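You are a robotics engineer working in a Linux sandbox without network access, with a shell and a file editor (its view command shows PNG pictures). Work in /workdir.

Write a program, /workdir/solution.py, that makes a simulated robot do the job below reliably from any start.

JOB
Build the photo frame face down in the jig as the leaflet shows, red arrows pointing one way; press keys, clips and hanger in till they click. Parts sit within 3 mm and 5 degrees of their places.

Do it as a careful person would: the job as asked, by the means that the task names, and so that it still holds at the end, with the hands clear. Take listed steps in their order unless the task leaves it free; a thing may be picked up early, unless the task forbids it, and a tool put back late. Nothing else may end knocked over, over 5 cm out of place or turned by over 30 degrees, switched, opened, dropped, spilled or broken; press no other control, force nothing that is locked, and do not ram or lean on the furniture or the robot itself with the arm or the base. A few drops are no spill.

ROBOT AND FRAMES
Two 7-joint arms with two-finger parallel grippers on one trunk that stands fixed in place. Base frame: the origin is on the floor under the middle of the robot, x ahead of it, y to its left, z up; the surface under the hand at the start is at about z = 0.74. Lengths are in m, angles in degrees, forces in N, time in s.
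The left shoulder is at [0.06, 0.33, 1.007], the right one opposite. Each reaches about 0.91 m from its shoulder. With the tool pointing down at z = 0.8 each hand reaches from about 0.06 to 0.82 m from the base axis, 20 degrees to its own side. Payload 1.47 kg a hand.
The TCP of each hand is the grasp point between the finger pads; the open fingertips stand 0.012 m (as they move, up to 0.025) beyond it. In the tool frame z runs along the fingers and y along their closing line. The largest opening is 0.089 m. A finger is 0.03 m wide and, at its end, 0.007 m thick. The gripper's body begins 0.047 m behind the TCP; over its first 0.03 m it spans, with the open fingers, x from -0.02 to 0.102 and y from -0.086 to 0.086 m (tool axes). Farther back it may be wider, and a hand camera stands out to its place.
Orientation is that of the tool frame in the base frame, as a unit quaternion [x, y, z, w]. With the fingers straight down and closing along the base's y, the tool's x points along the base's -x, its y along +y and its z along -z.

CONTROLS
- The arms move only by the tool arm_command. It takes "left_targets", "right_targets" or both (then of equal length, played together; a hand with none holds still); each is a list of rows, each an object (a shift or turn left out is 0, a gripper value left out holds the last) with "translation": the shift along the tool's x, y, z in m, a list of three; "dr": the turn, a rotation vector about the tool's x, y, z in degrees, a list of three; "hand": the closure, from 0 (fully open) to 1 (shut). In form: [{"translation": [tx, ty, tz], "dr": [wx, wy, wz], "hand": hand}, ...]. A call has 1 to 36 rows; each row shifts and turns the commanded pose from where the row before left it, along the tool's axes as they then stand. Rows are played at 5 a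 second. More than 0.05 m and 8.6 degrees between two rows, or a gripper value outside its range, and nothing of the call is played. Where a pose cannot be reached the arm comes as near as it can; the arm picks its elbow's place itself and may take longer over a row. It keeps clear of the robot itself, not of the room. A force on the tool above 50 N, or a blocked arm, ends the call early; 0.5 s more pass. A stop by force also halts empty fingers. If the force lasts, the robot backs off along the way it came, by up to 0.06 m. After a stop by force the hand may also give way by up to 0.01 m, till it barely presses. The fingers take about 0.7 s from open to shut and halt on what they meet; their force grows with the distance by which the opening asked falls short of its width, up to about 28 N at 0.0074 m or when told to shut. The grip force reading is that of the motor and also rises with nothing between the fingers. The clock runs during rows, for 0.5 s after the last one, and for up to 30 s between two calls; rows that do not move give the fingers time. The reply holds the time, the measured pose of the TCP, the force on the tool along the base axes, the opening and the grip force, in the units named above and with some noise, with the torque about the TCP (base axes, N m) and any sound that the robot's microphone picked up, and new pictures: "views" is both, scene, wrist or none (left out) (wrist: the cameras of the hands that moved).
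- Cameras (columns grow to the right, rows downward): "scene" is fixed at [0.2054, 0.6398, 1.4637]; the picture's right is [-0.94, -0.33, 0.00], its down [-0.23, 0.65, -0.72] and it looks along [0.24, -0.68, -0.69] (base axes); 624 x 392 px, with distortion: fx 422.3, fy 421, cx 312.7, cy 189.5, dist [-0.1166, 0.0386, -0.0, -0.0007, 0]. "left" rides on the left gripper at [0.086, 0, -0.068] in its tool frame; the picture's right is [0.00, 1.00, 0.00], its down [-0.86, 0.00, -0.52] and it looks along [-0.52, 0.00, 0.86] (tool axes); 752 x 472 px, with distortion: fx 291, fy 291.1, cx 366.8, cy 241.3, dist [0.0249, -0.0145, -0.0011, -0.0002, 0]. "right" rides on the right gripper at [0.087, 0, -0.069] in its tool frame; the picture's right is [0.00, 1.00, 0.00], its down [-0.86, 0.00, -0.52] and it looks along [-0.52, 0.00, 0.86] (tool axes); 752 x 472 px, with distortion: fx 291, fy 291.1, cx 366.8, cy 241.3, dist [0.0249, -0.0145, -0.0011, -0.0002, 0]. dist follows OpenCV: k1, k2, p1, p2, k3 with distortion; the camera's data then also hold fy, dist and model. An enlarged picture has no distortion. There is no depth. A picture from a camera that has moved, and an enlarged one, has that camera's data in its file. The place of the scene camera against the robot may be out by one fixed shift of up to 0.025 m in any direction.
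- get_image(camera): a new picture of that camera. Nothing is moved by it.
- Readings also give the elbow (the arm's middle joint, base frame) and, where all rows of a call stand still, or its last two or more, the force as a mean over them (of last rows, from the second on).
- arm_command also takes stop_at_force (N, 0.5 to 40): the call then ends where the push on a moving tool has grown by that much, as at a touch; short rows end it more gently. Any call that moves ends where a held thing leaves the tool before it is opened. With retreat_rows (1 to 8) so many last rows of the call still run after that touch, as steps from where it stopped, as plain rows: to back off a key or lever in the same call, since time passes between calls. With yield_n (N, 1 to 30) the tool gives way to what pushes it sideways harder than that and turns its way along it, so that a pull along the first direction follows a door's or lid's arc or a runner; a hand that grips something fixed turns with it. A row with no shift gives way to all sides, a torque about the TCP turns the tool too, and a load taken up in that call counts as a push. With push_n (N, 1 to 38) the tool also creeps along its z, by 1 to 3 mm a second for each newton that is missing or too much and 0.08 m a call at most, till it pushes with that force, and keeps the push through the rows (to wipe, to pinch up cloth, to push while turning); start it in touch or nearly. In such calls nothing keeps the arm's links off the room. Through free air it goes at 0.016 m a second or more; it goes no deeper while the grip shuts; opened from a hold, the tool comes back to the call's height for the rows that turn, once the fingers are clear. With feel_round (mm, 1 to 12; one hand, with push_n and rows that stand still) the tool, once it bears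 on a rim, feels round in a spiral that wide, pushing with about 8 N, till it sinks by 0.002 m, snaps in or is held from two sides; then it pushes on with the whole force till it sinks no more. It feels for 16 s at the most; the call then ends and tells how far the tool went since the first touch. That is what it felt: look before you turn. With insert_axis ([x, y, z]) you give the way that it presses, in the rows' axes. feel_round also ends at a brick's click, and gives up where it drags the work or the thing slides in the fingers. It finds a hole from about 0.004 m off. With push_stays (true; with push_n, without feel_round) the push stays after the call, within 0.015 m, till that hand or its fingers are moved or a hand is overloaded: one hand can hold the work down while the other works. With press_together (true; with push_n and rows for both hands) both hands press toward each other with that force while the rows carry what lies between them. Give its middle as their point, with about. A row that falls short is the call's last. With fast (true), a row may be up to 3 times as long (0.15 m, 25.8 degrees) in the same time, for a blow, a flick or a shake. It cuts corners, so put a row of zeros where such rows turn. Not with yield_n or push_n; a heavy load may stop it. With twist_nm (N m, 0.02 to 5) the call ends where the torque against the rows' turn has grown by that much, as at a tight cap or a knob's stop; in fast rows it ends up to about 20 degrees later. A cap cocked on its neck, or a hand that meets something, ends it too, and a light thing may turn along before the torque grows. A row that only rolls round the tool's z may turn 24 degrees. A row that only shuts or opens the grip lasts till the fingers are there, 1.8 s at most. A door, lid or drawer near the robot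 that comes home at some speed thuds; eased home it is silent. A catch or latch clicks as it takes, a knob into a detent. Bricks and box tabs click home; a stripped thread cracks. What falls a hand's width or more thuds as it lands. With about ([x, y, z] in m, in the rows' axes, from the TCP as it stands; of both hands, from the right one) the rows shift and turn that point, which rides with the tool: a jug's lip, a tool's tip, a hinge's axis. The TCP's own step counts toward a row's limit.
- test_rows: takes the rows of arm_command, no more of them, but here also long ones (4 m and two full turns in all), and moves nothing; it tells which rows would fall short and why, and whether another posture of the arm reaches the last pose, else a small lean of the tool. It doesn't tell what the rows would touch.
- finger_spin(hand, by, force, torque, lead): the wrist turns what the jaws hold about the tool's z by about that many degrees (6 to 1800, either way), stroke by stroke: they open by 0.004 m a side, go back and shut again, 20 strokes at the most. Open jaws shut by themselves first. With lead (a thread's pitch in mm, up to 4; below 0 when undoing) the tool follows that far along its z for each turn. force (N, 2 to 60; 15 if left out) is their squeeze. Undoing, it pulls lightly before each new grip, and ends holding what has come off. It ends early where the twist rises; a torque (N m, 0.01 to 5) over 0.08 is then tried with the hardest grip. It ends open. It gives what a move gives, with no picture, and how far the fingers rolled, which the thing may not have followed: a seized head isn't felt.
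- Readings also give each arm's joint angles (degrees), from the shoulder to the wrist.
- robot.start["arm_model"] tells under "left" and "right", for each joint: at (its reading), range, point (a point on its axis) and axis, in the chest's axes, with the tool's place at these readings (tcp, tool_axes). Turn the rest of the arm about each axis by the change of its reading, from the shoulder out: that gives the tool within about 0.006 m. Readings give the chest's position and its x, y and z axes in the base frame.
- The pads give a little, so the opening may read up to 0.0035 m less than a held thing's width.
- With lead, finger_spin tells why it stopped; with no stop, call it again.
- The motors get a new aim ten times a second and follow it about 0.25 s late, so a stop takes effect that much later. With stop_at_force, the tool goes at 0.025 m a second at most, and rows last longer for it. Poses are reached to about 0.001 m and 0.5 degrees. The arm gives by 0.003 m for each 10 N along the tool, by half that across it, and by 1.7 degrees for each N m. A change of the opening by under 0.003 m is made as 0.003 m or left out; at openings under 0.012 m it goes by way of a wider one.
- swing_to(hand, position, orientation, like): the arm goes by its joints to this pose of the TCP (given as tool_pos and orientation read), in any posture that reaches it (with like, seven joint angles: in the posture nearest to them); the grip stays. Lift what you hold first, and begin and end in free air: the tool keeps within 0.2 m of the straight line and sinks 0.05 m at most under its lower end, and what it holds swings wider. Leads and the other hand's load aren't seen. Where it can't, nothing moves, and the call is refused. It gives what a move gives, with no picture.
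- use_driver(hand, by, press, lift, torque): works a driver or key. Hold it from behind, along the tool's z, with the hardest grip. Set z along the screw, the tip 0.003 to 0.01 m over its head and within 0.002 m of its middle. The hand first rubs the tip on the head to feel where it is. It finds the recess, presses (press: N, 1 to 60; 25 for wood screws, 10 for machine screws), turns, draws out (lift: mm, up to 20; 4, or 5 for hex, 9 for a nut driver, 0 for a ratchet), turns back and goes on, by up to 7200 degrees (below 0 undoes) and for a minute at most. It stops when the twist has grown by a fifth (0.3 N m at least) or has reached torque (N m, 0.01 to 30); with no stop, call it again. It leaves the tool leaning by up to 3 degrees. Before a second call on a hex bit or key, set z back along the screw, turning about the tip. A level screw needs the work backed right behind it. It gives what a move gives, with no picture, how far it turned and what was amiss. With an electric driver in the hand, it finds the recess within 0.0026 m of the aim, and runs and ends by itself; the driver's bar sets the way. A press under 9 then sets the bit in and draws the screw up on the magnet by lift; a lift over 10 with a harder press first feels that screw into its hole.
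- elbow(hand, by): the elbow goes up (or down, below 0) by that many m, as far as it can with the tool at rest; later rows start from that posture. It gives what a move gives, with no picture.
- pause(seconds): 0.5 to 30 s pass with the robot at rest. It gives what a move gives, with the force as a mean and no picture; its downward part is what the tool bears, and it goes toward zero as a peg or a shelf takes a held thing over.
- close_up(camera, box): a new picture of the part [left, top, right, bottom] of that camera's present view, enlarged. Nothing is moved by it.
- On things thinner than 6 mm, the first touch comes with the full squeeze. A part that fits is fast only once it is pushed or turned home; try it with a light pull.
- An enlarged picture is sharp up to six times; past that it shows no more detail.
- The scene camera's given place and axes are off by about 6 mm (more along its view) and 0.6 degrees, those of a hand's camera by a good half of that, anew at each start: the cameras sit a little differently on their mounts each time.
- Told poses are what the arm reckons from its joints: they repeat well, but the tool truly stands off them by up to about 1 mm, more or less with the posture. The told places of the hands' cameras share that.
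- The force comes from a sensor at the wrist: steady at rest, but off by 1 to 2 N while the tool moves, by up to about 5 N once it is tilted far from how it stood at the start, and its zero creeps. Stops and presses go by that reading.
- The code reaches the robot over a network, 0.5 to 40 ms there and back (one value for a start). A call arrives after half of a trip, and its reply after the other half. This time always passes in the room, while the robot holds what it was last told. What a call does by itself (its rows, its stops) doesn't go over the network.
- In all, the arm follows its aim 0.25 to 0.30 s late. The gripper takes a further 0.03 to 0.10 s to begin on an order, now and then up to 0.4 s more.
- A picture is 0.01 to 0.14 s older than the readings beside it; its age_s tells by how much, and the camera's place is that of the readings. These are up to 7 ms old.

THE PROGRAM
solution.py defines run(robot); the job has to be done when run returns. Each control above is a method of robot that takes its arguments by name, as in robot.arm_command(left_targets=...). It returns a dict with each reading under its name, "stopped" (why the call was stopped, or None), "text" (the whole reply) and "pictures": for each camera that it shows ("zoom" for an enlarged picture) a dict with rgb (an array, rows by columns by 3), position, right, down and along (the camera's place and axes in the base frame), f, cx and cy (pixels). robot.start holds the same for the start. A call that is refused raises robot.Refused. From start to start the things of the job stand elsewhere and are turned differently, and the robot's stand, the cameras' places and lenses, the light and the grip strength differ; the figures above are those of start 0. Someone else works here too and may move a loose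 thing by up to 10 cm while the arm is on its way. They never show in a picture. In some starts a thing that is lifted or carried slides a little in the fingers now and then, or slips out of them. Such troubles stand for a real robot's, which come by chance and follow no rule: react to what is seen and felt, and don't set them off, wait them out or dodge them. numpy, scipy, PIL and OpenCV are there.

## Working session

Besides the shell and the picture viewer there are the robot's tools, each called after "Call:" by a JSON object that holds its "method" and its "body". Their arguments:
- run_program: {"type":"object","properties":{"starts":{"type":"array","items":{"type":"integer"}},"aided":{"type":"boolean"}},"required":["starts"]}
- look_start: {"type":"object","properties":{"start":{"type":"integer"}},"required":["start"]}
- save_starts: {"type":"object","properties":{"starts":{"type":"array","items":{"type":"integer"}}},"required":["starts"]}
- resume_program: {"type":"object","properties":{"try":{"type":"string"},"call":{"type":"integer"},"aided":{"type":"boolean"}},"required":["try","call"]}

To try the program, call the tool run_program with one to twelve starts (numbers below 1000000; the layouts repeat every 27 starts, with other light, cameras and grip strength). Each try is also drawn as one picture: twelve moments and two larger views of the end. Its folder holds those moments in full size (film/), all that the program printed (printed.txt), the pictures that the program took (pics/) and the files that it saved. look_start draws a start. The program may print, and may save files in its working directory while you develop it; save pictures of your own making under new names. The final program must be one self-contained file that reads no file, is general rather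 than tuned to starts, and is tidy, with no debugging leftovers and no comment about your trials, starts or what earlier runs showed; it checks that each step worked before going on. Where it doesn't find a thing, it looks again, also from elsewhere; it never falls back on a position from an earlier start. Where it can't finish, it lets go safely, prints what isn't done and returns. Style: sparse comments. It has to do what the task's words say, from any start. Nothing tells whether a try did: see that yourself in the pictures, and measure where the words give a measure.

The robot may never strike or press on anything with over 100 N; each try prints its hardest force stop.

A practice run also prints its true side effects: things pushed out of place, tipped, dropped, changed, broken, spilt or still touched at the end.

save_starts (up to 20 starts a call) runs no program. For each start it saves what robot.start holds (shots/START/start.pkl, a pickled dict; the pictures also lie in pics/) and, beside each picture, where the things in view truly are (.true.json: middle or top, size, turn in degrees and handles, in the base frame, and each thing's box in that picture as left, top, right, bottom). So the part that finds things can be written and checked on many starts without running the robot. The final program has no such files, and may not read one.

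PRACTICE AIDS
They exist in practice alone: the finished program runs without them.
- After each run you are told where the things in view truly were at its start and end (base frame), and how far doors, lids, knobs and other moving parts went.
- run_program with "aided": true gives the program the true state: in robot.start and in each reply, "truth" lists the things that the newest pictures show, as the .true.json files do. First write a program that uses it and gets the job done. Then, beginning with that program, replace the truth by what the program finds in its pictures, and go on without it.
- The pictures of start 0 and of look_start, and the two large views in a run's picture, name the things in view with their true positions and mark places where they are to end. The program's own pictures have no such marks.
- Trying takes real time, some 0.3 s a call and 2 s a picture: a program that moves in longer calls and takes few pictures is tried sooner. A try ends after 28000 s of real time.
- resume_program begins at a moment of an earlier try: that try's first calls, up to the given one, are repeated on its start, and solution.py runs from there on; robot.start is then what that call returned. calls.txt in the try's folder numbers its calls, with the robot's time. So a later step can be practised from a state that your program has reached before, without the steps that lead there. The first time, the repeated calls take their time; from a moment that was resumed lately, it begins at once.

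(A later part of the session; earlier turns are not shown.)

```bash
cd /workdir && cat src/d_parts.py src/e_grasp.py src/f_find.py
```

```text
# ---------------------------------------------------------------- the kit (sizes in mm)

def at(x=0, y=0, z=0, yaw=0):
    return pose(turn(EZ, yaw), np.array([x, y, z]) * MM)


def arc(radius, centre=(0, 0), span=(0, 330), count=12):
    a = np.radians(np.linspace(*span, count))
    return np.column_stack([np.cos(a), np.sin(a)]) * radius + centre


def level(outline, z):
    return ring(np.column_stack([outline, np.full(len(outline), z)]) * MM)


def oblong(x, y):
    return np.array([[x[0], y[0]], [x[1], y[0]], [x[1], y[1]], [x[0], y[1]]], float)


def rounded(x, y, z, radius):
    spans = np.array([x, y, z], float)
    return np.vstack([block(*(spans + np.outer(1 - keep, [radius, -radius]))) for keep in np.eye(3)])


def pin(radius, length, x=0):
    return np.vstack([prism(arc(radius, (x, 0)), 1 - length, 0), prism(arc(radius / 2, (x, 0)), -length, -1)])


def quarters(P):
    return [P * [i, j, 1] for i in (1, -1) for j in (1, -1)]


def surface(P, step):
    points = []
    for a, b, c in P[ConvexHull(P).simplices]:
        n = int(np.ceil(max(norm(b - a), norm(c - a), norm(c - b)) / step))
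        u, v = np.array([(i, j) for i in range(n + 1) for j in range(n + 1 - i)]).T[:, :, None] / n
        points.append(a + u * (b - a) + v * (c - a))
    points = np.vstack(points)
    return np.vstack([P, points[np.unique(np.round(points / step), axis=0, return_index=True)[1]]])


class Grip:
    """A way to close on the points P along an axis; patch is what the pads can bear on."""

    def __init__(self, axis, P, worth=0.0):
        self.axis, self.width, self.worth = axis, np.ptp(P @ axis), worth
        self.patch = P - np.outer(P @ axis - (P @ axis).min() - self.width / 2, axis)
        self.centre = self.patch.mean(0)


def faces(axis, x, y, z, worth=0.0):
    """The grip on those two faces of a block that lie across the axis."""
    grip = Grip(axis, block(x, y, z), worth)
    grip.patch = skin(grip.patch.round(7), max(0.001, np.ptp(grip.patch) / 60))
    return grip


class Kind:
    """A kind of part; twins are the turns that leave it looking the same."""

    def __init__(self, name, pieces, grips=(), twins=(), shade=None, edges=None, boxes=None):
        self.name, self.grips, self.shade = name, grips, shade
        self.solid = Solid(pieces, shade)
        self.model = self.solid if edges is None else Wire(np.vstack(edges), shade)
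        self.rim = None if edges is None else edges[0][:, 0, :2] / MM
        self.boxes = boxes or pieces
        self.twins = [np.eye(4)] + [pose(turn(axis, 180)) for axis in twins]
        self.middle = (self.solid.points.min(0) + self.solid.points.max(0)) / 2
        self.size = np.ptp(self.solid.points, axis=0)
        self.skin = np.vstack([surface(P, 0.003 if edges else 0.001) for P in self.solid.pieces])


def rail_kind(name, half):
    def strip(y, z):
        return prism([(s * (half - 18 + v), v) for v in y for s in (1, -1)], *z)
    along, across = np.array([[1, 1], [-1, 1]]) / np.sqrt(2)
    notch = np.array([-3.33 * along, -5.3 * along + 8.2 * across, 5.3 * along + 8.2 * across, 3.33 * along])
    end = np.vstack([(half - 30, -12), notch + (half - 15, 3), (half, 18)])
    pieces = [strip((-6, 18), (0, 20)), strip((-12, -6), (4, 20)), strip((-18, -12), (7, 12))]
    return Kind(name, pieces, [faces(EY, (31 - half, half - 31), (-12, 18), (12.5, 20))],
                edges=[level(np.vstack([end, end[::-1] * [-1, 1]]), 20), level(arc(1.9, (0, -3)), 20)],
                boxes=pieces[1:] + [strip((y, y + 8), (0, 20)) for y in (-6, 2, 10)])


def sheet_kind(name, thickness, arrow=None, holes=(), shade=None):
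    edges = [oblong((-76, 76), (-51, 51))] + [arc(1.85, hole) for hole in holes]
    if arrow is not None:
        edges.append([(arrow + 8, 0), (arrow - 8, 8), (arrow - 8, -8)])
    kind = Kind(name, [block((-76, 76), (-51, 51), (0, thickness))], twins=[EZ] if arrow is None else [],
                shade=shade, edges=[level(e, thickness) for e in edges])
    kind.arrow = arrow
    return kind


LONG_RAIL, SHORT_RAIL = rail_kind("long rail", 107), rail_kind("short rail", 82)
GLASS, PHOTO = sheet_kind("glass", 2, shade="clear"), sheet_kind("photo", 2, 55)
BACK = sheet_kind("back", 3.5, 23, [(50.5, 18), (50.5, -18)])
KEY = Kind("key", [prism([(0, 2.85), (0, -2.85), (x, 4.83), (x, -4.83)], -5.85, 5.85) for x in (7.9, -7.9)],
           [faces(EX, (-7.9, 7.9), (-4.83, 4.83), (-5.85, 5.85), 0.1),
            faces(EY, (-7.9, 7.9), (-4.83, 4.83), (-5.85, 5.85))], [EX, EY, EZ], "dark")
KEY.grips[1].patch = KEY.grips[1].patch[np.abs(KEY.grips[1].patch[:, 0]) > 0.0075]
CLIP = Kind("clip", [prism(np.vstack([arc(np.array([5.35, 4.6]), (0, -1.4), (180, 360), 9),
                                      arc(np.array([4.15, 3.6]), (0, 16.6), (0, 180), 9)]), 0, 2),
                     rounded((-2.47, 2.47), (-4.9, 8.95), (1.5, 9.9), 0.5), pin(1.7, 7)],
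            [faces(EX, (-2.47, 2.47), (-4.5, 8.5), (2.5, 9.5), 0.1), faces(EY, (-2, 2), (-4.9, 8.95), (2.5, 9.5)),
             faces(EY, (-0.3, 0.3), (-1.7, 1.7), (-6, -0.5), 0.1), faces(EX, (-1.7, 1.7), (-0.3, 0.3), (-6, -0.5)),
             faces(EY, (-1.5, 1.5), (-6, 20.2), (0, 2)), faces(EX, (-5.3, 5.3), (-2, 2), (0, 2), -0.3)], shade="dark")
HANGER = Kind("hanger", [block((-23, 23), (-4.5, 4.5), (0, 0.8)), rounded((-12, 12), (-4, 4), (0.3, 6.9), 0.6),
                         pin(1.6, 3, 18), pin(1.6, 3, -18)],
              [faces(EY, (-11.5, 11.5), (-4, 4), (1.2, 6.4), 0.2), faces(EX, (-12, 12), (-3.5, 3.5), (1.2, 6.4)),
               faces(EX, (-23, 23), (-4.5, 4.5), (0, 0.8)), faces(EY, (-23, 23), (-4.5, 4.5), (0, 0.8))], [EZ], "brass")
RAILS, SHEETS, SMALL = (LONG_RAIL, SHORT_RAIL), (GLASS, PHOTO, BACK), (KEY, CLIP, HANGER)

# Places in the jig's frame (on the mat under its middle, x along its arrow), in the leaflet's order.
RAIL_PLACES = [(LONG_RAIL, at(0, -64, 10, 180)), (LONG_RAIL, at(0, 64, 10, 0)),
               (SHORT_RAIL, at(89, 0, 10, -90)), (SHORT_RAIL, at(-89, 0, 10, 90))]
KEY_PLACES = [(KEY, at(92 * i, 67 * j, 24, -45 * i * j)) for i in (1, -1) for j in (-1, 1)]
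SHEET_PLACES = [(GLASS, at(z=22)), (PHOTO, at(z=24)), (BACK, at(z=26))]
CLIP_PLACES = [(CLIP, T @ at(0, -3, 20, 180)) for _, T in RAIL_PLACES]
HANGER_PLACES = [(HANGER, at(50.5, 0, 29.5, 90))]
FRAME_EDGES = Wire(np.vstack([apply(T, kind.model.segments) for kind, T in RAIL_PLACES]))
BACK_MARKS = Wire(apply(SHEET_PLACES[2][1], BACK.model.segments[4:]))

JIG_BLOCKS = quarters(block((107.35, 117.4), (50.3, 92.4), (10, 22))) + quarters(block((75.3, 107.4), (82.35, 92.4), (10, 22)))
JIG_EDGES = Wire(np.vstack(quarters(np.array([
    [[110.4, 50.3, 22], [110.4, 82, 22]], [[117.4, 50.3, 22], [117.4, 92.4, 22]], [[107.35, 50.3, 19], [107.35, 82, 19]],
    [[110.4, 50.3, 22], [117.4, 50.3, 22]], [[75.3, 85.4, 22], [107, 85.4, 22]], [[75.3, 92.4, 22], [117.4, 92.4, 22]],
    [[75.3, 82.35, 19], [107, 82.35, 19]], [[75.3, 85.4, 22], [75.3, 92.4, 22]]]) * MM)))
MAT = (-180, 150), (-430, 430)
JIG_PLATE = (-132, 132), (-97, 97)
HOLDERS = [((-164, -116), (-319, -135.5)), ((-152, -128), (-410, -350))]
RESTS = {GLASS: at(85, -215, 25, 90), PHOTO: at(-45, -215, 25, 90), BACK: at(25, -370, 25, 0)}
GROUND = [block((-700, 900), (-1500, 1500), (-200, -8.5)), block(*MAT, (-50, 0))]
FIXTURES = ([block(*JIG_PLATE, (-20, 10))] + JIG_BLOCKS + [block(*holder, (-20, 10)) for holder in HOLDERS]
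            + quarters(block((132, 143), (70, 108), (-20, 10))) + quarters(block((105, 143), (97, 108), (-20, 10)))
            + [apply(T, block((25 * s, 34.5 * s), (-21.5, 21.5), (-45, 0))) for T in RESTS.values() for s in (1, -1)])
STORES = {kind: np.array([x, y, 5]) * MM for kind, (x, y) in {
    LONG_RAIL: (0, 270), SHORT_RAIL: (0, 270), KEY: (-100, 250), GLASS: (85, -215), PHOTO: (-45, -215),
    BACK: (25, -370), CLIP: (-110, -230), HANGER: (-110, -350)}.items()}
# ---------------------------------------------------------------- ways to hold a part

SPARE = 0.0055


class Grasp:
    """The tool's pose G in the part's frame, with the width between the pads."""

    def __init__(self, G, width, worth):
        self.G, self.width, self.worth = G, width, worth
        self.opening = width + SPARE
        self.arm = None


def pad_places(kind, grip, R):
    """Places of the TCP, with the tool's axes R, at which the pads bear on the grip; and their worth."""
    patch, body = (grip.patch - grip.centre) @ R, (kind.skin - grip.centre) @ R
    proud = body[np.abs(body[:, 1]) > grip.width / 2 + 0.00035]
    reach = np.abs(patch[:, 0]).max() + HALF_FINGER
    step, in_sight = (0.001, -0.006) if kind in SMALL else (0.005, 0)
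    places, worths = [np.zeros((0, 3))], [np.zeros(0)]
    for x in np.arange(-(reach // step), reach // step + 1) * step:
        inside = HALF_FINGER - np.abs(patch[:, 0] - x)
        if inside.max() < 0.002:
            continue
        under = patch[inside > 0, 2]
        stop = proud[np.abs(proud[:, 0] - x) < HALF_FINGER + 0.0018, 2].min(initial=1) - 0.001
        tips = np.arange(min(stop, under.max() + 0.004), under.min() + 0.002, -0.0006)
        depth = np.minimum(inside, tips[:, None] - patch[:, 2])
        held = ramp(depth, 0, 0.002) + 1e-9
        weight = held / held.sum(1, keepdims=True)
        spread = np.sqrt(np.abs(weight @ norm(patch) ** 2 - norm(weight @ patch) ** 2))
        worths.append(grip.worth + 1.5 * ramp(depth.max(1), 0.001, 0.005) + 0.4 * held.mean(1)
                      + 0.5 * ramp(spread, 0, 0.006) - 8 * abs(x - in_sight))
        places.append(grip.centre + (x * EX + np.outer(tips - fingertip(grip.width), EZ)) @ R.T)
    order = np.argsort(-np.concatenate(worths), kind="stable")
    return np.vstack(places)[order], np.concatenate(worths)[order]


def best_grasp(kind, grip, R, scenes, margin):
    """The best grasp with the tool's axes R that keeps clear in all scenes: (part's pose, obstacles)."""
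    places, worths = pad_places(kind, grip, R)
    wide, thick = 0.015 + margin, (grip.width + SPARE) / 2 + 0.006 + margin
    soles = np.array([[x, side * y, fingertip(grip.width)] for x in np.linspace(-wide, wide, 7)
                      for y in np.linspace(grip.width / 2, thick, 3) for side in (1, -1)]) @ R.T
    refused = np.full((1, 3), np.inf)
    for i in range(0, np.sum(worths > 0.7), 100):
        points = (places[i:i + 100, None] + soles).reshape(-1, 3)
        free = np.all([boxes.distance(apply(T, points), 0.002) > 0.0009 for T, boxes in scenes], 0)
        for k in i + np.flatnonzero(free.reshape(-1, len(soles)).all(1)):
            if norm(refused - places[k]).min() > 0.002 and worths[k] > 0.7:
                grasp = Grasp(pose(R, places[k]), grip.width, worths[k])
                if all(hand_room(boxes, T @ grasp.G, gap) > 0.0005 for T, boxes in scenes for gap in (grasp.opening, grip.width)):
                    return grasp
                refused = np.vstack([refused, places[k]])
                if len(refused) > 30:
                    return None
    return None


def grasps(arms, kind, grips, down, scenes, margin, most_lean=40):
    """Grasps from about the direction down (part's frame) that an arm can take in all scenes, best first."""
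    found = []
    for lean in sorted(range(-most_lean, most_lean + 1, 10), key=abs):
        if found and max(g.worth for g in found) > max(g.bare for g in found) - 0.012 * abs(lean):
            break
        for grip, flip in itertools.product(grips, (1, -1)):
            if abs(grip.axis @ down) > 0.72:
                continue
            R = axes(flip * grip.axis, down - grip.axis * (grip.axis @ down)) @ turn(EY, lean)
            slope = min(-(T[:3, :3] @ R)[2, 2] for T, _ in scenes)
            grasp = best_grasp(kind, grip, R, scenes, margin) if slope > 0.64 else None
            for arm in arms if grasp else ():
                postures = [arm.posture_for([T @ grasp.G, backed(T @ grasp.G, 0.06), raised(T @ grasp.G, 0.06)]) for T, _ in scenes]
                if all(q is not None and arm.links_clear(q) for q in postures):
                    option = Grasp(grasp.G, grip.width, grasp.worth - 0.012 * abs(lean) - (1 - slope) - 0.5 * sum(map(arm.strain, postures)))
                    option.arm, option.bare = arm, grasp.worth
                    found.append(option)
    return sorted(found, key=lambda g: -g.worth)


def rough_grips(kind, T):
    """Level grips on the whole part, whatever faces they meet."""
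    points = np.vstack([kind.solid.points, kind.skin[::len(kind.skin) // 150]])
    grips = [Grip(turn(EZ, yaw)[:, 0] @ T[:3, :3], points) for yaw in range(0, 180, 15)]
    for grip, before, after in zip(grips, np.roll(grips, 1), np.roll(grips, -1)):
        grip.worth = -15 * grip.width - 60 * abs(before.width - after.width)
    return [grip for grip in grips if grip.width < 0.05]
# ---------------------------------------------------------------- finding things in pictures

def warmth(rgb):
    r, _, b = np.moveaxis(rgb + 4, -1, 0)
    return ramp((r - b) / (r + b), 0.02, 0.1)


def paleness(rgb):
    return ramp(rgb.min(-1), 130, 170)


def dullness(rgb):
    """Low on the dark, colourless plastic of keys and clips."""
    return np.log(np.ptp(rgb, axis=-1) + 0.3 * rgb.max(-1) + 4)


def yellowness(rgb):
    r, g, b = np.moveaxis(rgb, -1, 0)
    return (np.minimum(r, g) - b - 0.6 * np.abs(r - 1.15 * g)) / (g + 25)


def edge_field(image, scale):
    """Strength (0 to 1) times the doubled-angle direction of the picture's edges."""
    image = np.atleast_3d(image)
    gx, gy = [np.atleast_3d(cv2.Sobel(image, cv2.CV_32F, i, 1 - i)) / 4 for i in (1, 0)]
    field = np.dstack([np.sum(gx * gx - gy * gy, 2), np.sum(2 * gx * gy, 2)])
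    return field / (norm(field) + scale ** 2)[..., None]


def colour_edges(rgb):
    return edge_field(rgb, 0.05 * norm(rgb) + 5)


def shrunk(image, times, blur=0.7):
    return cv2.GaussianBlur(cv2.resize(image, None, fx=1 / times, fy=1 / times, interpolation=cv2.INTER_AREA), (0, 0), blur)


def flat_search(view, z, outline, yaws, colour, count, cell):
    """Likeliest poses at the height z of a flat shape with the given outline (mm)."""
    corners = np.array(list(itertools.product(*[(0, n) for n in view.rgb.shape[1::-1]])))
    middle = view.on_level(np.array(view.rgb.shape[1::-1]) / 2, z)[:2]
    seen = np.clip(view.on_level(corners, z)[:, :2], middle - 0.42, middle + 0.42)
    radius = int(norm(outline).max() * MM / cell) + 4
    low = seen.min(0) - radius * cell
    size = 2 * (np.ptp(seen, axis=0) / cell + 2 * radius).astype(int)
    X, Y = np.meshgrid(*[low[i] + (np.arange(size[i]) - 0.5) * cell / 2 for i in (0, 1)])
    uv = view.project(np.dstack([X, Y, np.full_like(X, z)]))
    rgb = sample(view.smooth, uv)
    region = 0.1 * (colour(rgb) - 0.7) if colour else np.zeros(X.shape)
    scene = shrunk((np.dstack([colour_edges(rgb), region]) * view.shows(uv)[..., None]).astype(np.float32), 2)
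    best, best_yaw = -np.inf, 0
    for yaw in yaws:
        shape = np.zeros((4 * radius + 2,) * 2, np.float32)
        corners = outline @ turn(EZ, yaw)[:2, :2].T * 2 * MM / cell + 2 * radius + 0.5
        cv2.fillPoly(shape, [np.round(corners * 8).astype(np.int32)], 1, shift=3)
        shape = cv2.GaussianBlur(shape, (0, 0), 0.7)
        pattern = shrunk(np.dstack([edge_field(shape, 0.3), shape]), 2)
        score = cv2.matchTemplate(scene, pattern, cv2.TM_CCORR) / np.sum(pattern[..., :2] ** 2)
        best, best_yaw = np.maximum(best, score), np.where(score > best, yaw, best_yaw)
    found = []
    for _ in range(count):
        row, column = np.unravel_index(best.argmax(), best.shape)
        place = low + (np.array([column, row]) + radius) * cell
        found.append(pose(turn(EZ, best_yaw[row, column]), [*place, z]))
        covered = outline @ found[-1][:2, :2].T * MM / cell + [column, row]
        cv2.fillPoly(best, [np.round(covered).astype(np.int32)], -1)
    return found


def shows_arrow(view, P, radius):
    """Is there a red mark within radius of the point P?"""
    steps = np.linspace(-1, 1, 21) * (radius + 0.012)
    offsets = np.stack(np.meshgrid(steps, steps, 0), -1).reshape(-1, 3)
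    r, g, _ = (sample(view.smooth, view.project(P + offsets)) + 8).T
    return (r / g)[norm(offsets) < radius].max() > max(1.6, 1.25 * np.median(r / g))


def share_in_view(model, view, T):
    return len(visible_outline(model, view, T)[0]) / max(len(model.outline(view, T)[0]), 1)


def fit_flat(kind, views, T):
    """Pose and support of a rail or sheet whose top the first view shows about at T; it may lie tilted."""
    top = apply(T, EZ * kind.size[2])
    ray = (top - views[0].eye) / (top - views[0].eye)[2]
    reaches = [max(2, r * views[0].pixels_per_mm(top)) for r in (5, 4, 3, 2, 1.2, 0.6, 0.6)]
    best = (T, 0)
    for roll, dz in itertools.product((0, 22, -22), (0, -0.009, 0.009)) if len(views) > 1 else [(0, 0)]:
        start = shifted(turned(T, turn(T[:3, 0], roll), top), ray * dz)
        best = max(best, fit(kind.model, views, start, (5, 5, 6, 10, 4, 3), reaches, frame=T, slack=0.4), key=lambda f: f[1])
        if best[1] > 0.93:
            break
    return best


def flat_poses(views, kinds, mat):
    """Rails or sheets that the views may show, as (score, kind, pose), the likeliest first."""
    found = []
    for kind in kinds:
        colour = {GLASS: None, PHOTO: paleness}.get(kind, warmth)
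        for z in (-0.002,) if kind in RAILS else (0.025, 0):
            for T in flat_search(views[0], mat + z + kind.size[2], kind.rim, range(0, 360 if kind in RAILS else 180, 3),
                                 colour, 5 if kind in RAILS else 3, 0.003):
                T, score = fit_flat(kind, views, raised(T, -kind.size[2]))
                found.append((score * min(1, 0.12 + share_in_view(kind.model, views[0], T)), kind, T))
    return sorted(found, key=lambda f: -f[0])


def leaflet_foot(view, J):
    """Where, in the jig's frame, the leaflet's pale lower edge stands on the table."""
    x, y, yaw = [a.ravel() for a in np.meshgrid(np.arange(160, 320, 2.5), np.arange(-150, 151, 10), np.arange(-20, 21))]
    s, a = np.linspace(-210, 210, 29), np.radians(yaw)
    line = np.stack([x[:, None] - np.outer(np.sin(a), s), y[:, None] + np.outer(np.cos(a), s), np.full((len(x), len(s)), -7)], -1)
    table, paper = [np.log(sample(view.smooth[..., 0], view.project(apply(J, (line + EX * d) * MM))) + 10) for d in (-3, 3)]
    score = np.clip(paper - table, -0.5, 0.5).mean(1)
    best = score > score.max() - 0.003
    return at(x[best].mean(), y[best].mean(), -7, yaw[best].mean()) if score.max() > 0.25 else None


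def spots(view, z, shade):
    """Small patches that stand out as a dark or a brass part would: (score, pixel) of each."""
    scale = 1 / view.pixels_per_mm(view.on_level(np.array(view.rgb.shape[1::-1]) / 2, z))
    rgb = cv2.resize(view.smooth, None, fx=scale, fy=scale, interpolation=cv2.INTER_AREA)
    sign, length = (-dullness(rgb), 41) if shade == "dark" else (2 * np.maximum(yellowness(rgb), 0.1), 65)
    sign = cv2.morphologyEx(cv2.medianBlur(sign, 3), cv2.MORPH_OPEN, disc(2 if shade == "dark" else 1))
    ground = cv2.morphologyEx(sign, cv2.MORPH_OPEN, disc(11))
    for a in np.radians(np.arange(0, 180, 15)):
        line, end = np.zeros((length, length), np.uint8), np.round(np.array([np.cos(a), np.sin(a)]) * (length // 2))
        cv2.line(line, *[tuple((length // 2 + s * end).astype(int).tolist()) for s in (1, -1)], 1)
        ground = np.maximum(ground, cv2.morphologyEx(sign, cv2.MORPH_OPEN, line | line[::-1, ::-1]))
    score = cv2.GaussianBlur(np.minimum(sign - ground, 0.6), (0, 0), 3.5 if shade == "dark" else 5)
    found = []
    for row, column in np.argwhere((score == cv2.dilate(score, disc(9))) & (score > 0.07)):
        uv = (np.array([column, row]) + 0.5) / scale - 0.5
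        patch = rgb[max(row - 3, 0):row + 4, max(column - 3, 0):column + 4]
        if shade == "dark":
            likeness = np.mean(ramp(-np.ptp(patch, axis=2) / (patch.max(2) + 40), -0.24, -0.12) * ramp(-patch.max(2), -190, -140))
        else:
            likeness = ramp(np.percentile(yellowness(patch), 70), 0.2, 0.45)
        if view.shows(uv):
            found.append((float(score[row, column] * likeness), uv))
    return found


def attitudes(kind, resting):
    """Rotations to try: those in which the part rests on a level top, or all of them."""
    if resting:
        downs = {KEY: [-EZ, EX, EY], CLIP: [-EZ, EZ, (0.96, 0.08, 0.28), (-0.96, 0.08, 0.28)], HANGER: [-EZ, EZ, EY]}[kind]
    else:
        k = np.arange(90) + 0.5
        downs = np.array([turn(EZ, 137.5 * i) @ [np.sqrt(1 - z * z), 0, z] for i, z in zip(k, 1 - k / 45)])
        downs = downs[{KEY: (downs[:, 0] > -0.1) & (downs[:, 1] > -0.1), CLIP: np.abs(downs[:, 1]) < 0.9,
                       HANGER: (downs[:, 1] > -0.1) & (np.abs(downs[:, 0]) < 0.6)}[kind]]
    return [turn(EZ, yaw) @ axes(np.cross(down, (0.6, 0.7, 0.2)), -unit(down)).T
            for down in downs for yaw in range(0, 360, 8 if kind is HANGER else 15)]


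class Sighting:
    """Several close views of one place, in which a small part's pose is searched."""
    HALF, PER_MM, FINE = 24, 1.5, 5

    def __init__(self, views, P, shade):
        self.views, self.P = views, P
        self.radius = int((17 if shade == "dark" else 26) * self.PER_MM)
        steps = np.arange(-10, 10.1, 0.8) * MM
        self.offsets = np.stack(np.meshgrid(steps, steps, steps), -1).reshape(-1, 3)
        self.scenes, self.cells, self.scales = [], [], []
        n = 2 * (self.radius + self.HALF) + 1
        line = (np.arange(n * self.FINE) + 0.5) / self.FINE - n / 2
        for view in views:
            scale, centre = self.PER_MM / view.pixels_per_mm(P), view.project(P)
            uv = centre + np.dstack(np.meshgrid(line, line)) / scale
            rgb = sample(view.smooth, uv)
            if shade == "dark":
                region = ramp(-np.ptp(rgb, axis=2) / (rgb.max(2) + 30), -0.19, -0.1) * ramp(-rgb.max(2), -190, -140)
            else:
                region = np.maximum(ramp(yellowness(rgb), 0.15, 0.35), 0.7 * ramp(rgb[..., :2].min(2), 235, 250))
            scene = np.dstack([3 * colour_edges(rgb), 0.25 * (region - 0.6)]) * view.shows(uv)[..., None]
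            cell = np.clip(np.round((view.project(P + self.offsets) - centre) * scale), -self.HALF, self.HALF) + self.HALF
            self.scenes.append(shrunk(scene.astype(np.float32), self.FINE))
            self.cells.append((cell @ [1, 2 * self.HALF + 1]).astype(int))
            self.scales.append(scale)

    def match(self, kind, R):
        T, total = pose(R, self.P - R @ kind.middle), 0
        for view, scene, cells, scale in zip(self.views, self.scenes, self.cells, self.scales):
            shape, centre = np.zeros((4 * self.radius + 2,) * 2, np.float32), view.project(self.P)
            for P in kind.solid.placed(T):
                uv = (view.project(P) - centre) * 2 * scale + 2 * self.radius + 0.5
                cv2.fillConvexPoly(shape, cv2.convexHull(np.round(uv * 8).astype(np.int32)), 1, shift=3)
            shape = shrunk(shape, 2, 0.3)
            total = total + cv2.matchTemplate(scene, np.dstack([edge_field(shape, 0.5), shape]), cv2.TM_CCORR).ravel()[cells]
        return total.max(), shifted(T, self.offsets[total.argmax()])

    def best(self, kind, resting):
        matches = sorted((self.match(kind, R) for R in attitudes(kind, resting)), key=lambda m: -m[0])
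        tried, best = [], (None, 0)
        for _, T in matches:
            if any(angle(T @ twin, other) < 20 for twin in kind.twins for other in tried):
                continue
            tried.append(T)
            per_mm = self.views[0].pixels_per_mm(self.P)
            reaches = [max(2, r * per_mm) for r in (1.8, 1.3, 0.9, 0.6, 0.35, 0.2)]
            best = max(best, fit(kind.model, self.views, T, (3, 3, 3, 15, 15, 15), reaches, within=0.15 * per_mm), key=lambda f: f[1])
            if best[1] > 0.92 or len(tried) == (5 if resting else 10):
                break
        return best
```

```bash
cd /workdir && cat src/g_bench.py src/h_hands.py
```

```text
# ---------------------------------------------------------------- the bench, and looking at it

TABLE_TOP = 0.74


class Part:
    def __init__(self, kind, T):
        self.kind, self.T = kind, T
        self.tries = 0

    @property
    def centre(self):
        return apply(self.T, self.kind.middle)


class Bench:
    """room holds what is known to stand on the bench; air holds the wider bounds that free moves keep out of."""

    def __init__(self, robot):
        self.room, self.air = Boxes(), Boxes()
        self.arms = left, right = [Arm(robot, name, self.room, self.air) for name in ("left", "right")]
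        left.other, right.other = right, left
        self.air.put("bench", pose(None, EZ * TABLE_TOP), [block((150, 1500), (-1500, 1500), (-200, 60))])
        self.J, self.jig_by, self.active = None, {}, left
        self.loose, self.home, self.dismissed = [], {}, []

    def park(self, arm):
        T = pose(downward(-arm.side * 60), [0.3, arm.side * 0.5, TABLE_TOP + 0.28])
        if norm(arm.T[:3, 3] - T[:3, 3]) > 0.02:
            arm.travel(T)

    def use(self, arm):
        """Clear the bench for this arm, and take the jig's place as this arm sees it."""
        self.park(arm.other)
        self.active, self.J = arm, self.jig_by.get(arm, self.J)
        if self.J is not None:
            self.room.put("ground", self.J, GROUND).put("fixtures", self.J, FIXTURES)
            for name, (kind, place) in self.home.items():
                self.room.put(name, self.J @ place, kind.boxes)

    def arms_for(self, P):
        return sorted(self.arms, key=lambda arm: norm(P - arm.shoulder) - 0.06 * (arm is self.active))

    def remember(self, kind, T):
        part = Part(kind, T)
        self.loose.append(part)
        self.room.put(part, T, kind.boxes)
        return part

    def forget(self, part):
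        self.loose.remove(part)
        self.room.drop(part)

    def known(self, kind):
        return [part for part in self.loose if part.kind is kind]

    # ---- the jig

    def spot_jig(self):
        for arm, x, y in ((self.arms[0], 0.5, -0.02), (self.arms[1], 0.45, -0.2), (self.arms[0], 0.45, 0.2)):
            self.use(arm)
            arm.travel(arm.eye_pose(np.array([x, y, TABLE_TOP]), -EZ, 0.46, -arm.side * 10, 31), gap=OPEN)
            arm.rest()
            view = arm.look()
            for T in flat_search(view, TABLE_TOP + 0.019, oblong(*JIG_PLATE), range(-90, 90, 3), warmth, 3, 0.004):
                for J in (T, T @ at(yaw=180)):
                    if shows_arrow(view, apply(J, EX * 0.119), 0.015):
                        return raised(J, -0.01)
        raise Failed("the jig is not to be seen")

    def fence(self, foot):
        """Set the bounds for free moves; without the leaflet's foot, all the room behind the board is barred."""
        half = 300 if foot is None else 225
        stand = self.J @ (at(175, 0, -7) if foot is None else foot) @ pose(turn(EY, 25))
        for boxes in (self.room, self.air):
            boxes.put("leaflet", stand, [block((-3, 150), (-half, half), (0, 315))])
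        self.air.put("bench", self.J, [block((-260, 900), (-1500, 1500), (-200, 30)), block(*JIG_PLATE, (0, 40)),
                                       block((430, 900), (-1500, 1500), (0, 1500)), block((190, 900), (540, 1500), (0, 300))])

    def locate(self):
        """Find the jig and the leaflet, and how each hand's camera sits."""
        self.J = self.spot_jig()
        self.fence(None)
        for arm in self.arms[::-1]:
            self.use(arm)
            for side in (60, 120, 0, 150):
                arm.travel(pose(downward(-arm.side * side), apply(self.J, [-0.03, 0, 0.075])), gap=OPEN)
                arm.rest(1)
                if arm.calibrate():
                    break
            else:
                raise Failed(f"the {arm.name} camera does not see its fingers")
            views = []
            for x, tilt, azimuth in ((0.05, 12, 180), (-0.01, 35, 180 - arm.side * 50)):
                arm.travel(arm.eye_pose(apply(self.J, EX * x), sight_from(azimuth, tilt), 0.3, azimuth + 180, 10))
                arm.rest()
                views.append(arm.look())
                views[-1].blockers.drop("fixtures")
            T = flat_search(views[0], self.J[2, 3] + 0.01, oblong(*JIG_PLATE), heading(self.J[:, 0]) + np.arange(-4, 5), warmth, 1, 0.002)[0]
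            self.J, score = fit(JIG_EDGES, views, raised(T, -0.01), (3, 3, 3, 0.05, 0.05, 1), (3, 3, 2, 2, 2), within=1)
            if score < 0.6:
                raise Failed("the jig's corners are not to be seen")
            self.jig_by[arm] = self.J
            self.fence(leaflet_foot(views[0], self.J))

    # ---- views

    def close_views(self, P, span, distance, count, arm=None, facing=EZ):
        """Up to count views of the point P from well apart, all by one arm."""
        around = P + np.vstack([arc(span / 6, count=6, span=(0, 300)) @ np.eye(2, 3), [0, 0, 0]])
        for looker in [arm] if arm else self.arms_for(P):
            if arm is None:
                self.use(looker)
            toward = heading(looker.shoulder - P)
            sights = [-EZ] + [sight_from(toward + a, tilt) for tilt in (35, 15, 50) for a in (45, -45, 0, 90, -90, 135, -135, 180)]
            blockers = looker.blockers()
            sights.sort(key=lambda sight: blockers.hide(P - sight * distance, around).sum() // 2 + 2 * (sight @ facing > -0.4))
            views, used = [], []
            for sight in sights:
                if len(views) < count and all(sight @ other < 0.89 for other in used) and looker.vantage(P, sight, distance):
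                    used.append(sight)
                    views.append(looker.zoom(P, span))
            if len(views) > 1:
                return views
        return []

    def sweep(self, near, tilt):
        """Views that together show the whole bench, beginning round the point near."""
        x, y = np.meshgrid(np.arange(-215, 230, 20), np.arange(-500, 501, 20))
        cells = apply(self.J, np.column_stack([x.ravel(), y.ravel(), np.full(x.size, 4)]) * MM)
        cells = cells[self.room.only("leaflet").distance(cells) > 0.01]
        P = near
        while len(cells):
            first = cells[norm(cells - near).argmin()]
            P = cells[norm(cells - first) < 0.2].mean(0) if P is None else P
            seen = norm(cells - first) < 0.03
            for arm in self.arms_for(P):
                self.use(arm)
                toward = heading(arm.shoulder - P) + 2 * tilt
                if any(arm.vantage(P, sight_from(toward, t), 0.34) for t in (abs(tilt), 15, 30)):
                    view = arm.zoom(P, 0.27)
                    margins = 14 * arc(1, count=4, span=(0, 270))
                    seen |= view.shows(view.project(cells)[:, None] + margins).all(1)
                    yield view
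                    break
            cells, P = cells[~seen], None

    # ---- finding parts

    def small_leads(self, view):
        """Places in the view where a small part not yet known may lie: (score, point, shade)."""
        taken = cv2.dilate(view.mask(self.room.only(*[p for p in self.loose if p.kind is not GLASS], "leaflet").corners()
                                     + self.room.only(*[n for n, (k, _) in self.home.items() if k in SMALL]).corners()), disc(5))
        leads = []
        for shade in ("dark", "brass"):
            for score, uv in spots(view, self.J[2, 3], shade):
                ray = np.array([view.on_level(uv, self.J[2, 3] + z * MM) for z in range(40, -7, -1)])
                P = ray[np.argmax(np.r_[self.room.without(*self.loose).distance(ray[:-1] - EZ * 0.005) < 0, True])]
                x, y, _ = apply(inv(self.J), P) / MM
                in_slot = min(norm(apply(self.J @ T, EZ * 0.008) - P) for _, T in KEY_PLACES) < 0.011
                if -226 < x < 300 and abs(y) < 560 and not sample(taken, uv):
                    leads.append((score * (0.3 if in_slot or y > 475 else 1) * (1.4 if shade == "brass" else 1), P, shade))
        return leads

    def inspect_small(self, P, shade):
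        """Look closely at a place; remembers and gives the part that lies there, if any."""
        views = self.close_views(P, 0.048 if shade == "dark" else 0.075, 0.18, 3)
        if not views:
            return None
        sighting, best = Sighting(views, P, shade), (None, 0, None)
        for resting in (True, False):
            for kind in SMALL:
                if kind.shade == shade:
                    best = max(best, (*sighting.best(kind, resting), kind), key=lambda f: f[1])
            if not 0.35 < best[1] < 0.8:
                break
        T, score, kind = best
        if score < 0.68 or any(norm(apply(T, kind.middle) - part.centre) < 0.005 for part in self.loose):
            self.dismissed.append(P)
            return None
        return self.remember(kind, T)

    def follow_up(self, leads, least, enough=lambda: False):
        """Inspect the leads that score at least so much, the best first; gives the others."""
        def weight(lead):
            return lead[0] * 0.5 ** sum(norm(lead[1] - P) < 0.012 for P in self.dismissed)
        rest, visited = [], []
        for lead in sorted(leads, key=weight, reverse=True):
            _, P, shade = lead
            if self.room.only(*self.loose).distance(P[None])[0] > 0.005 and all(norm(P - Q) > 0.01 for Q in visited):
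                if weight(lead) < least or enough():
                    rest.append(lead)
                else:
                    visited.append(P)
                    self.inspect_small(P, shade)
        return rest

    def inspect_flat(self, P, kinds, guess=None):
        """Look closely for rails or a sheet round P, and at the small parts that lie by them."""
        views = self.close_views(P, 0.24 if kinds is RAILS else 0.2, 0.3, 2)
        if not views:
            return
        found = [] if guess is None else [(score, kinds[0], T) for T, score in [fit_flat(kinds[0], views, guess)]]
        if not found or found[0][0] < 0.75:
            found = flat_poses(views, kinds, self.J[2, 3])
        for score, kind, T in found:
            others = self.room.only(*self.loose, *[name for name, (k, _) in self.home.items() if k in kinds])
            if score < (0.88 if kind in RAILS else 0.75) or others.distance(apply(T, kind.middle)[None])[0] < 0.002:
                continue
            if kind in (PHOTO, BACK):
                mark = np.array([kind.arrow * MM, 0, kind.size[2]])
                T = next((S for S in (T, T @ at(yaw=180)) if any(shows_arrow(view, apply(S, mark), 0.006) for view in views)), None)
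            if T is not None:
                self.remember(kind, T)
        return views[0]

    def gather(self, kind, count, near):
        """Look, round the point near first, till count loose parts of the kind are known or all is seen."""
        def enough():
            return len(self.known(kind)) >= count
        for tilt in (0, 25, -25):
            if enough() or (tilt and self.known(kind)):
                return
            weak, visited = [], []
            for view in self.sweep(near, tilt):
                if kind in SMALL:
                    weak += self.follow_up(self.small_leads(view), 0.28)
                else:
                    kinds = RAILS if kind in RAILS else (kind,)
                    for score, k, T in flat_poses([view], kinds, self.J[2, 3]):
                        P = apply(T, k.middle)
                        new = self.room.without("ground", "fixtures").distance(P[None])[0] > 0.004 and all(norm(P - Q) > 0.04 for Q in visited)
                        if score > 0.6 and new and not enough():
                            visited.append(P)
                            self.inspect_flat(P, kinds)
                if enough():
                    return
            self.follow_up([lead for lead in weak if lead[2] == kind.shade], 0.08, enough)
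# ---------------------------------------------------------------- taking, passing and putting down

def lowest(T, points):
    return apply(T, points)[:, 2].min()


def reaches(view, P, *millimetres):
    return [max(2, r * view.pixels_per_mm(P)) for r in millimetres]


def refit(model, views, T, sigma, P, frame=None, widest=2.5):
    """Fit a model that is known to lie within a few mm of T, at the scale of the views at the point P."""
    steps = reaches(views[-1], P, *widest * np.array([1, 0.7, 0.45, 0.25, 0.15, 0.08]))
    return fit(model, views, T, sigma, steps, frame, slack=0.15, within=max(1.3, 0.15 * views[-1].pixels_per_mm(P)))


class Hands(Bench):
    def two_views(self, arm, hover, then, gap, P, span):
        """Arrive at hover by way of a second viewpoint; gives a view of the point P from each."""
        aside = shifted(hover, EZ * 0.01 - 0.05 * unit(hover[:3, 0] * [1, 1, 0]))
        views = []
        for T, onward in ((aside, [hover] + then), (hover, then)):
            try:
                arm.travel(T, onward, gap)
            except NoWay:
                if T is hover:
                    raise
                continue
            arm.rest()
            views.append(arm.zoom(P, span))
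        return views

    def shut_on(self, arm, kind, width):
        arm.set_gap(0, 4)
        least, most = (0.0012, 0.05) if width is None else (width - 0.0022, width + 0.0025)
        if not least < arm.gap < most:
            raise Failed(f"the fingers did not close on the {kind.name}")

    def let_go(self, arm):
        arm.set_gap(min(arm.gap + 0.006, OPEN))
        arm.held = None
        arm.withdraw(-arm.T[:3, 2] * 0.016)

    def rise(self, arm):
        arm.follow([arm.aloft(arm.aim, EZ, arm.gap, 0.005)], step=0.012)

    def close_in(self, arm, T):
        """Move the open fingers along their length to T, stopping at a touch."""
        near = backed(T, 0.024)
        arm.follow([near], step=0.015)
        arm.settle(near)
        if arm.touch(T[:3, 2] * 0.024, 3.5, 0.002):
            if (T[:3, 3] - arm.T[:3, 3]) @ T[:3, 2] > 0.0018:
                raise Failed("the fingers met something on their way")
            T = shifted(T, T[:3, 2] * ((arm.T[:3, 3] - T[:3, 3]) @ T[:3, 2] - 0.0006))
        arm.settle(T, tries=2)

    def pick(self, part, grasp, rough=False):
        arm, kind = grasp.arm, part.kind
        self.use(arm)
        self.forget(part)
        self.last_seen = part.centre
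        T = part.T @ grasp.G
        hover = arm.aloft(T, -T[:3, 2], grasp.opening, 0.055)
        views = self.two_views(arm, hover, [T], grasp.opening, part.centre, 0.02 + kind.size.max())
        seen, score = refit(kind.model, views, part.T, (2, 2, 1.2, 2.5, 2.5, 3), part.centre)
        if score < 0.55:
            raise Failed(f"the {kind.name} is not where it was")
        self.close_in(arm, seen @ grasp.G)
        self.shut_on(arm, kind, None if rough else grasp.width)
        self.take_hold(arm, kind, seen, grasp)
        self.rise(arm)
        self.check_hold(arm)

    def take_hold(self, arm, kind, seen, grasp):
        """The pads centre the part between them; along them it stays as it was seen."""
        miss = apply(inv(arm.T), (seen @ grasp.G)[:3, 3]) * [1, 0, 1]
        arm.held, arm.in_hand = kind, shifted(inv(grasp.G), miss)

    def check_hold(self, arm):
        if arm.gap < 0.0009:
            raise Failed(f"the {arm.held.name} slipped out")

    def look_in_hand(self, arm):
        """See whether the part has slid in the fingers."""
        self.check_hold(arm)
        kind = arm.held
        centre = apply(arm.in_hand, kind.middle)
        view = arm.zoom(apply(arm.T, centre), 0.012 + kind.size.max() * (1 if kind in SMALL else 2))
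        view.blockers = view.blockers.only("own")
        expected, P = view.tool @ arm.in_hand, apply(view.tool, centre)
        T, score = refit(kind.model, [view], expected, (0.4, 0.1, 0.4, 0.4, 1, 0.4), P, view.tool, 1.2)
        if score < 0.8:
            for dx, dz, pitch in itertools.product((0, -4, 4), (0, 3), (0, -10, 10)):
                start = turned(shifted(expected, view.tool[:3, :3] @ [dx * MM, 0, dz * MM]), turn(view.tool[:3, 1], pitch), P)
                slid, rival = refit(kind.model, [view], start, (2, 0.1, 2, 0.4, 6, 0.4), P, view.tool)
                if rival > score + 0.12:
                    T, score = slid, rival - 0.1
        if score > 0.4:
            arm.in_hand = inv(view.tool) @ T

    def set_down(self, arm):
        """Lay what the hand holds on a free patch of the mat, within easy reach of both arms."""
        self.use(arm)
        kind, G = arm.held, inv(arm.in_hand)
        attitude = np.eye(3) if G[2, 2] < -0.7 else downward(0) @ arm.in_hand[:3, :3]
        things = self.room.without("ground")
        spots = [apply(self.J, [x * MM, y * MM, 0]) for x in range(-135, 106, 30) for y in range(-385, 386, 35)]
        facing = heading(arm.T[:, 0]) - heading(attitude @ G[:3, 0])
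        for P in sorted(spots, key=lambda P: max(norm(P - a.shoulder) for a in self.arms) + 2 * max(0.38 - P[0], 0)):
            for yaw in sorted(range(0, 360, 45), key=lambda a: abs(wrap(a - facing))):
                S = pose(turn(EZ, yaw) @ attitude, P)
                T = raised(S @ G, P[2] - lowest(S @ G, arm.outline(arm.gap)))
                points = apply(T @ arm.in_hand, kind.skin[::7])
                if things.distance(points).min() < (0.035 if kind in SMALL else 0.018) or hand_room(things, T, arm.gap + 0.008) < 0.003:
                    continue
                try:
                    arm.travel(arm.aloft(T, EZ, arm.gap), [T])
                except NoWay:
                    continue
                arm.follow([raised(T, 0.025)])
                arm.touch(-EZ * 0.028, 2.5, 0.0015)
                self.last_seen = points.mean(0)
                self.let_go(arm)
                return self.rise(arm)
        raise NoWay(f"no free place for the {kind.name}")

    def meeting(self, give, take):
        """The part's pose in the air over the jig at which one hand can give it and the other take it."""
        a, b = give.G[:3, 2], take.G[:3, 2]
        across = unit(a - b) * -give.arm.side
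        down = a + b if norm(a + b) > 0.1 else take.G[:3, 0]
        upright = axes(across, across * (across @ down) - down).T
        fingers = apply(take.G, EZ * fingertip(take.width))
        rolls = (0, -20, 20, -40) if norm(a + b) > 0.6 else range(-150, 181, 30)
        best = (np.inf, None)
        for roll, yaw, tip in sorted(itertools.product(rolls, (0, 25, -25), (0, 20, -20)), key=lambda r: abs(r[0]) / 3 + abs(r[1]) + abs(r[2])):
            R = turn(EZ, yaw) @ turn(EX, tip) @ turn(EY, roll) @ upright
            S = pose(R, self.J[:3, 3] + EX * np.clip(0.48 - self.J[0, 3], -0.04, 0.04) - R @ fingers)
            bottom = min(min(lowest(S @ g.G, hand_skin(g.opening)), backed(S @ g.G, 0.25)[2, 3] - 0.09) for g in (give, take))
            S = raised(S, self.J[2, 3] + 0.07 - bottom)
            postures = [g.arm.posture_for([S @ g.G, backed(S @ g.G, 0.06)]) for g in (give, take)]
            if any(q is None or not g.arm.links_clear(q) for g, q in zip((give, take), postures)):
                continue
            apart = cdist(give.arm.balls(postures[0]), take.arm.balls(postures[1])) - Arm.RADII - Arm.RADII[:, None]
            cost = give.arm.strain(postures[0]) + take.arm.strain(postures[1]) + 3 * (S[2, 3] - self.J[2, 3] - 0.08)
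            if apart.min() > 0.03 and cost < best[0]:
                best = (cost, S)
            if best[0] < 0.3:
                break
        return best[1]

    def hand_over(self, give, take, S):
        giver, taker, kind = give.arm, take.arm, give.arm.held
        giver.travel(S @ give.G, [backed(S @ give.G, 0.06)])
        giver.rest()
        self.look_in_hand(giver)
        S = self.jig_by[taker] @ inv(self.jig_by[giver]) @ giver.T @ giver.in_hand
        P = apply(S, kind.middle)
        views = self.two_views(taker, backed(S @ take.G, 0.05), [S @ take.G], take.opening, P, 0.025 + kind.size.max())
        seen, score = refit(kind.model, views, S, (2, 2, 2, 1.5, 1.5, 1.5), P, widest=3)
        if score < 0.4:
            raise Failed(f"the {kind.name} is not seen in the {giver.name} hand")
        try:
            self.close_in(taker, seen @ take.G)
            self.shut_on(taker, kind, take.width)
        except Failed:
            self.let_go(taker)
            taker.follow([backed(taker.aim, 0.04)])
            raise
        self.take_hold(taker, kind, seen, take)
        self.let_go(giver)
        giver.follow([backed(giver.aim, 0.045)])
        self.use(taker)
        self.check_hold(taker)

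    # ---- choosing how to take a part

    def direct_grasp(self, part, place, margin):
        """A grasp in which the part can be both lifted and put in its place."""
        kind, others = part.kind, self.room.without(part)
        goal = raised(self.J @ place, 0.007 * (kind is KEY))
        options = [(g, T) for T in [part.T @ twin for twin in kind.twins] if T[2, 2] > 0.45
                   for g in grasps(self.arms, kind, kind.grips[:2], -EZ, [(T, others), (goal, others)], margin)[:1]]
        if options:
            grasp, part.T = max(options, key=lambda option: option[0].worth)
            return grasp

    def handover_grasps(self, part, place, margin):
        """Grasps for one hand to lift the part and the other to take it over, and where they meet."""
        kind, others = part.kind, self.room.without(part)
        goal = raised(self.J @ place, 0.0054 * (kind is KEY))
        pairs = []
        for giver in self.arms_for(part.centre):
            for take in grasps([giver.other], kind, kind.grips[:1], -EZ, [(goal, others)], margin)[:3]:
                for T in [part.T @ twin for twin in kind.twins]:
                    crowded = others.without()
                    for gap in (take.width, take.opening):
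                        crowded.put(gap, T @ take.G, [P + 0.002 * np.sign(P - P.mean(0)) for P in hand_blocks(gap)])
                    pairs += [(give, take, T) for give in grasps([giver], kind, kind.grips, -T[2, :3], [(T, crowded)], margin)[:3]]
            for give, take, T in sorted(pairs, key=lambda pair: -pair[0].worth - pair[1].worth)[:8]:
                S = self.meeting(give, take)
                if S is not None:
                    part.T = T
                    return give, take, S
            pairs = []

    def take(self, part, place):
        """Get the part into a hand that can put it in its place; gives that arm, or None if it was only moved."""
        kind, scenes = part.kind, [(part.T, self.room.without(part))]
        for margin in (0.003, 0.0015):
            grasp = self.direct_grasp(part, place, margin)
            if grasp:
                self.pick(part, grasp)
                return grasp.arm
        for margin in (0.0015,) if kind in SMALL and part.T[2, 2] < 0.9 else ():
            plan = self.handover_grasps(part, place, margin)
            if plan:
                self.pick(part, plan[0])
                self.hand_over(*plan)
                return plan[1].arm
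        for grips in (kind.grips, rough_grips(kind, part.T)):
            for grasp in grasps(self.arms, kind, grips, -part.T[2, :3], scenes, 0.0015)[:1]:
                self.pick(part, grasp, rough=True)
                return self.set_down(grasp.arm)
        raise Failed(f"no way to take the {kind.name}")
```

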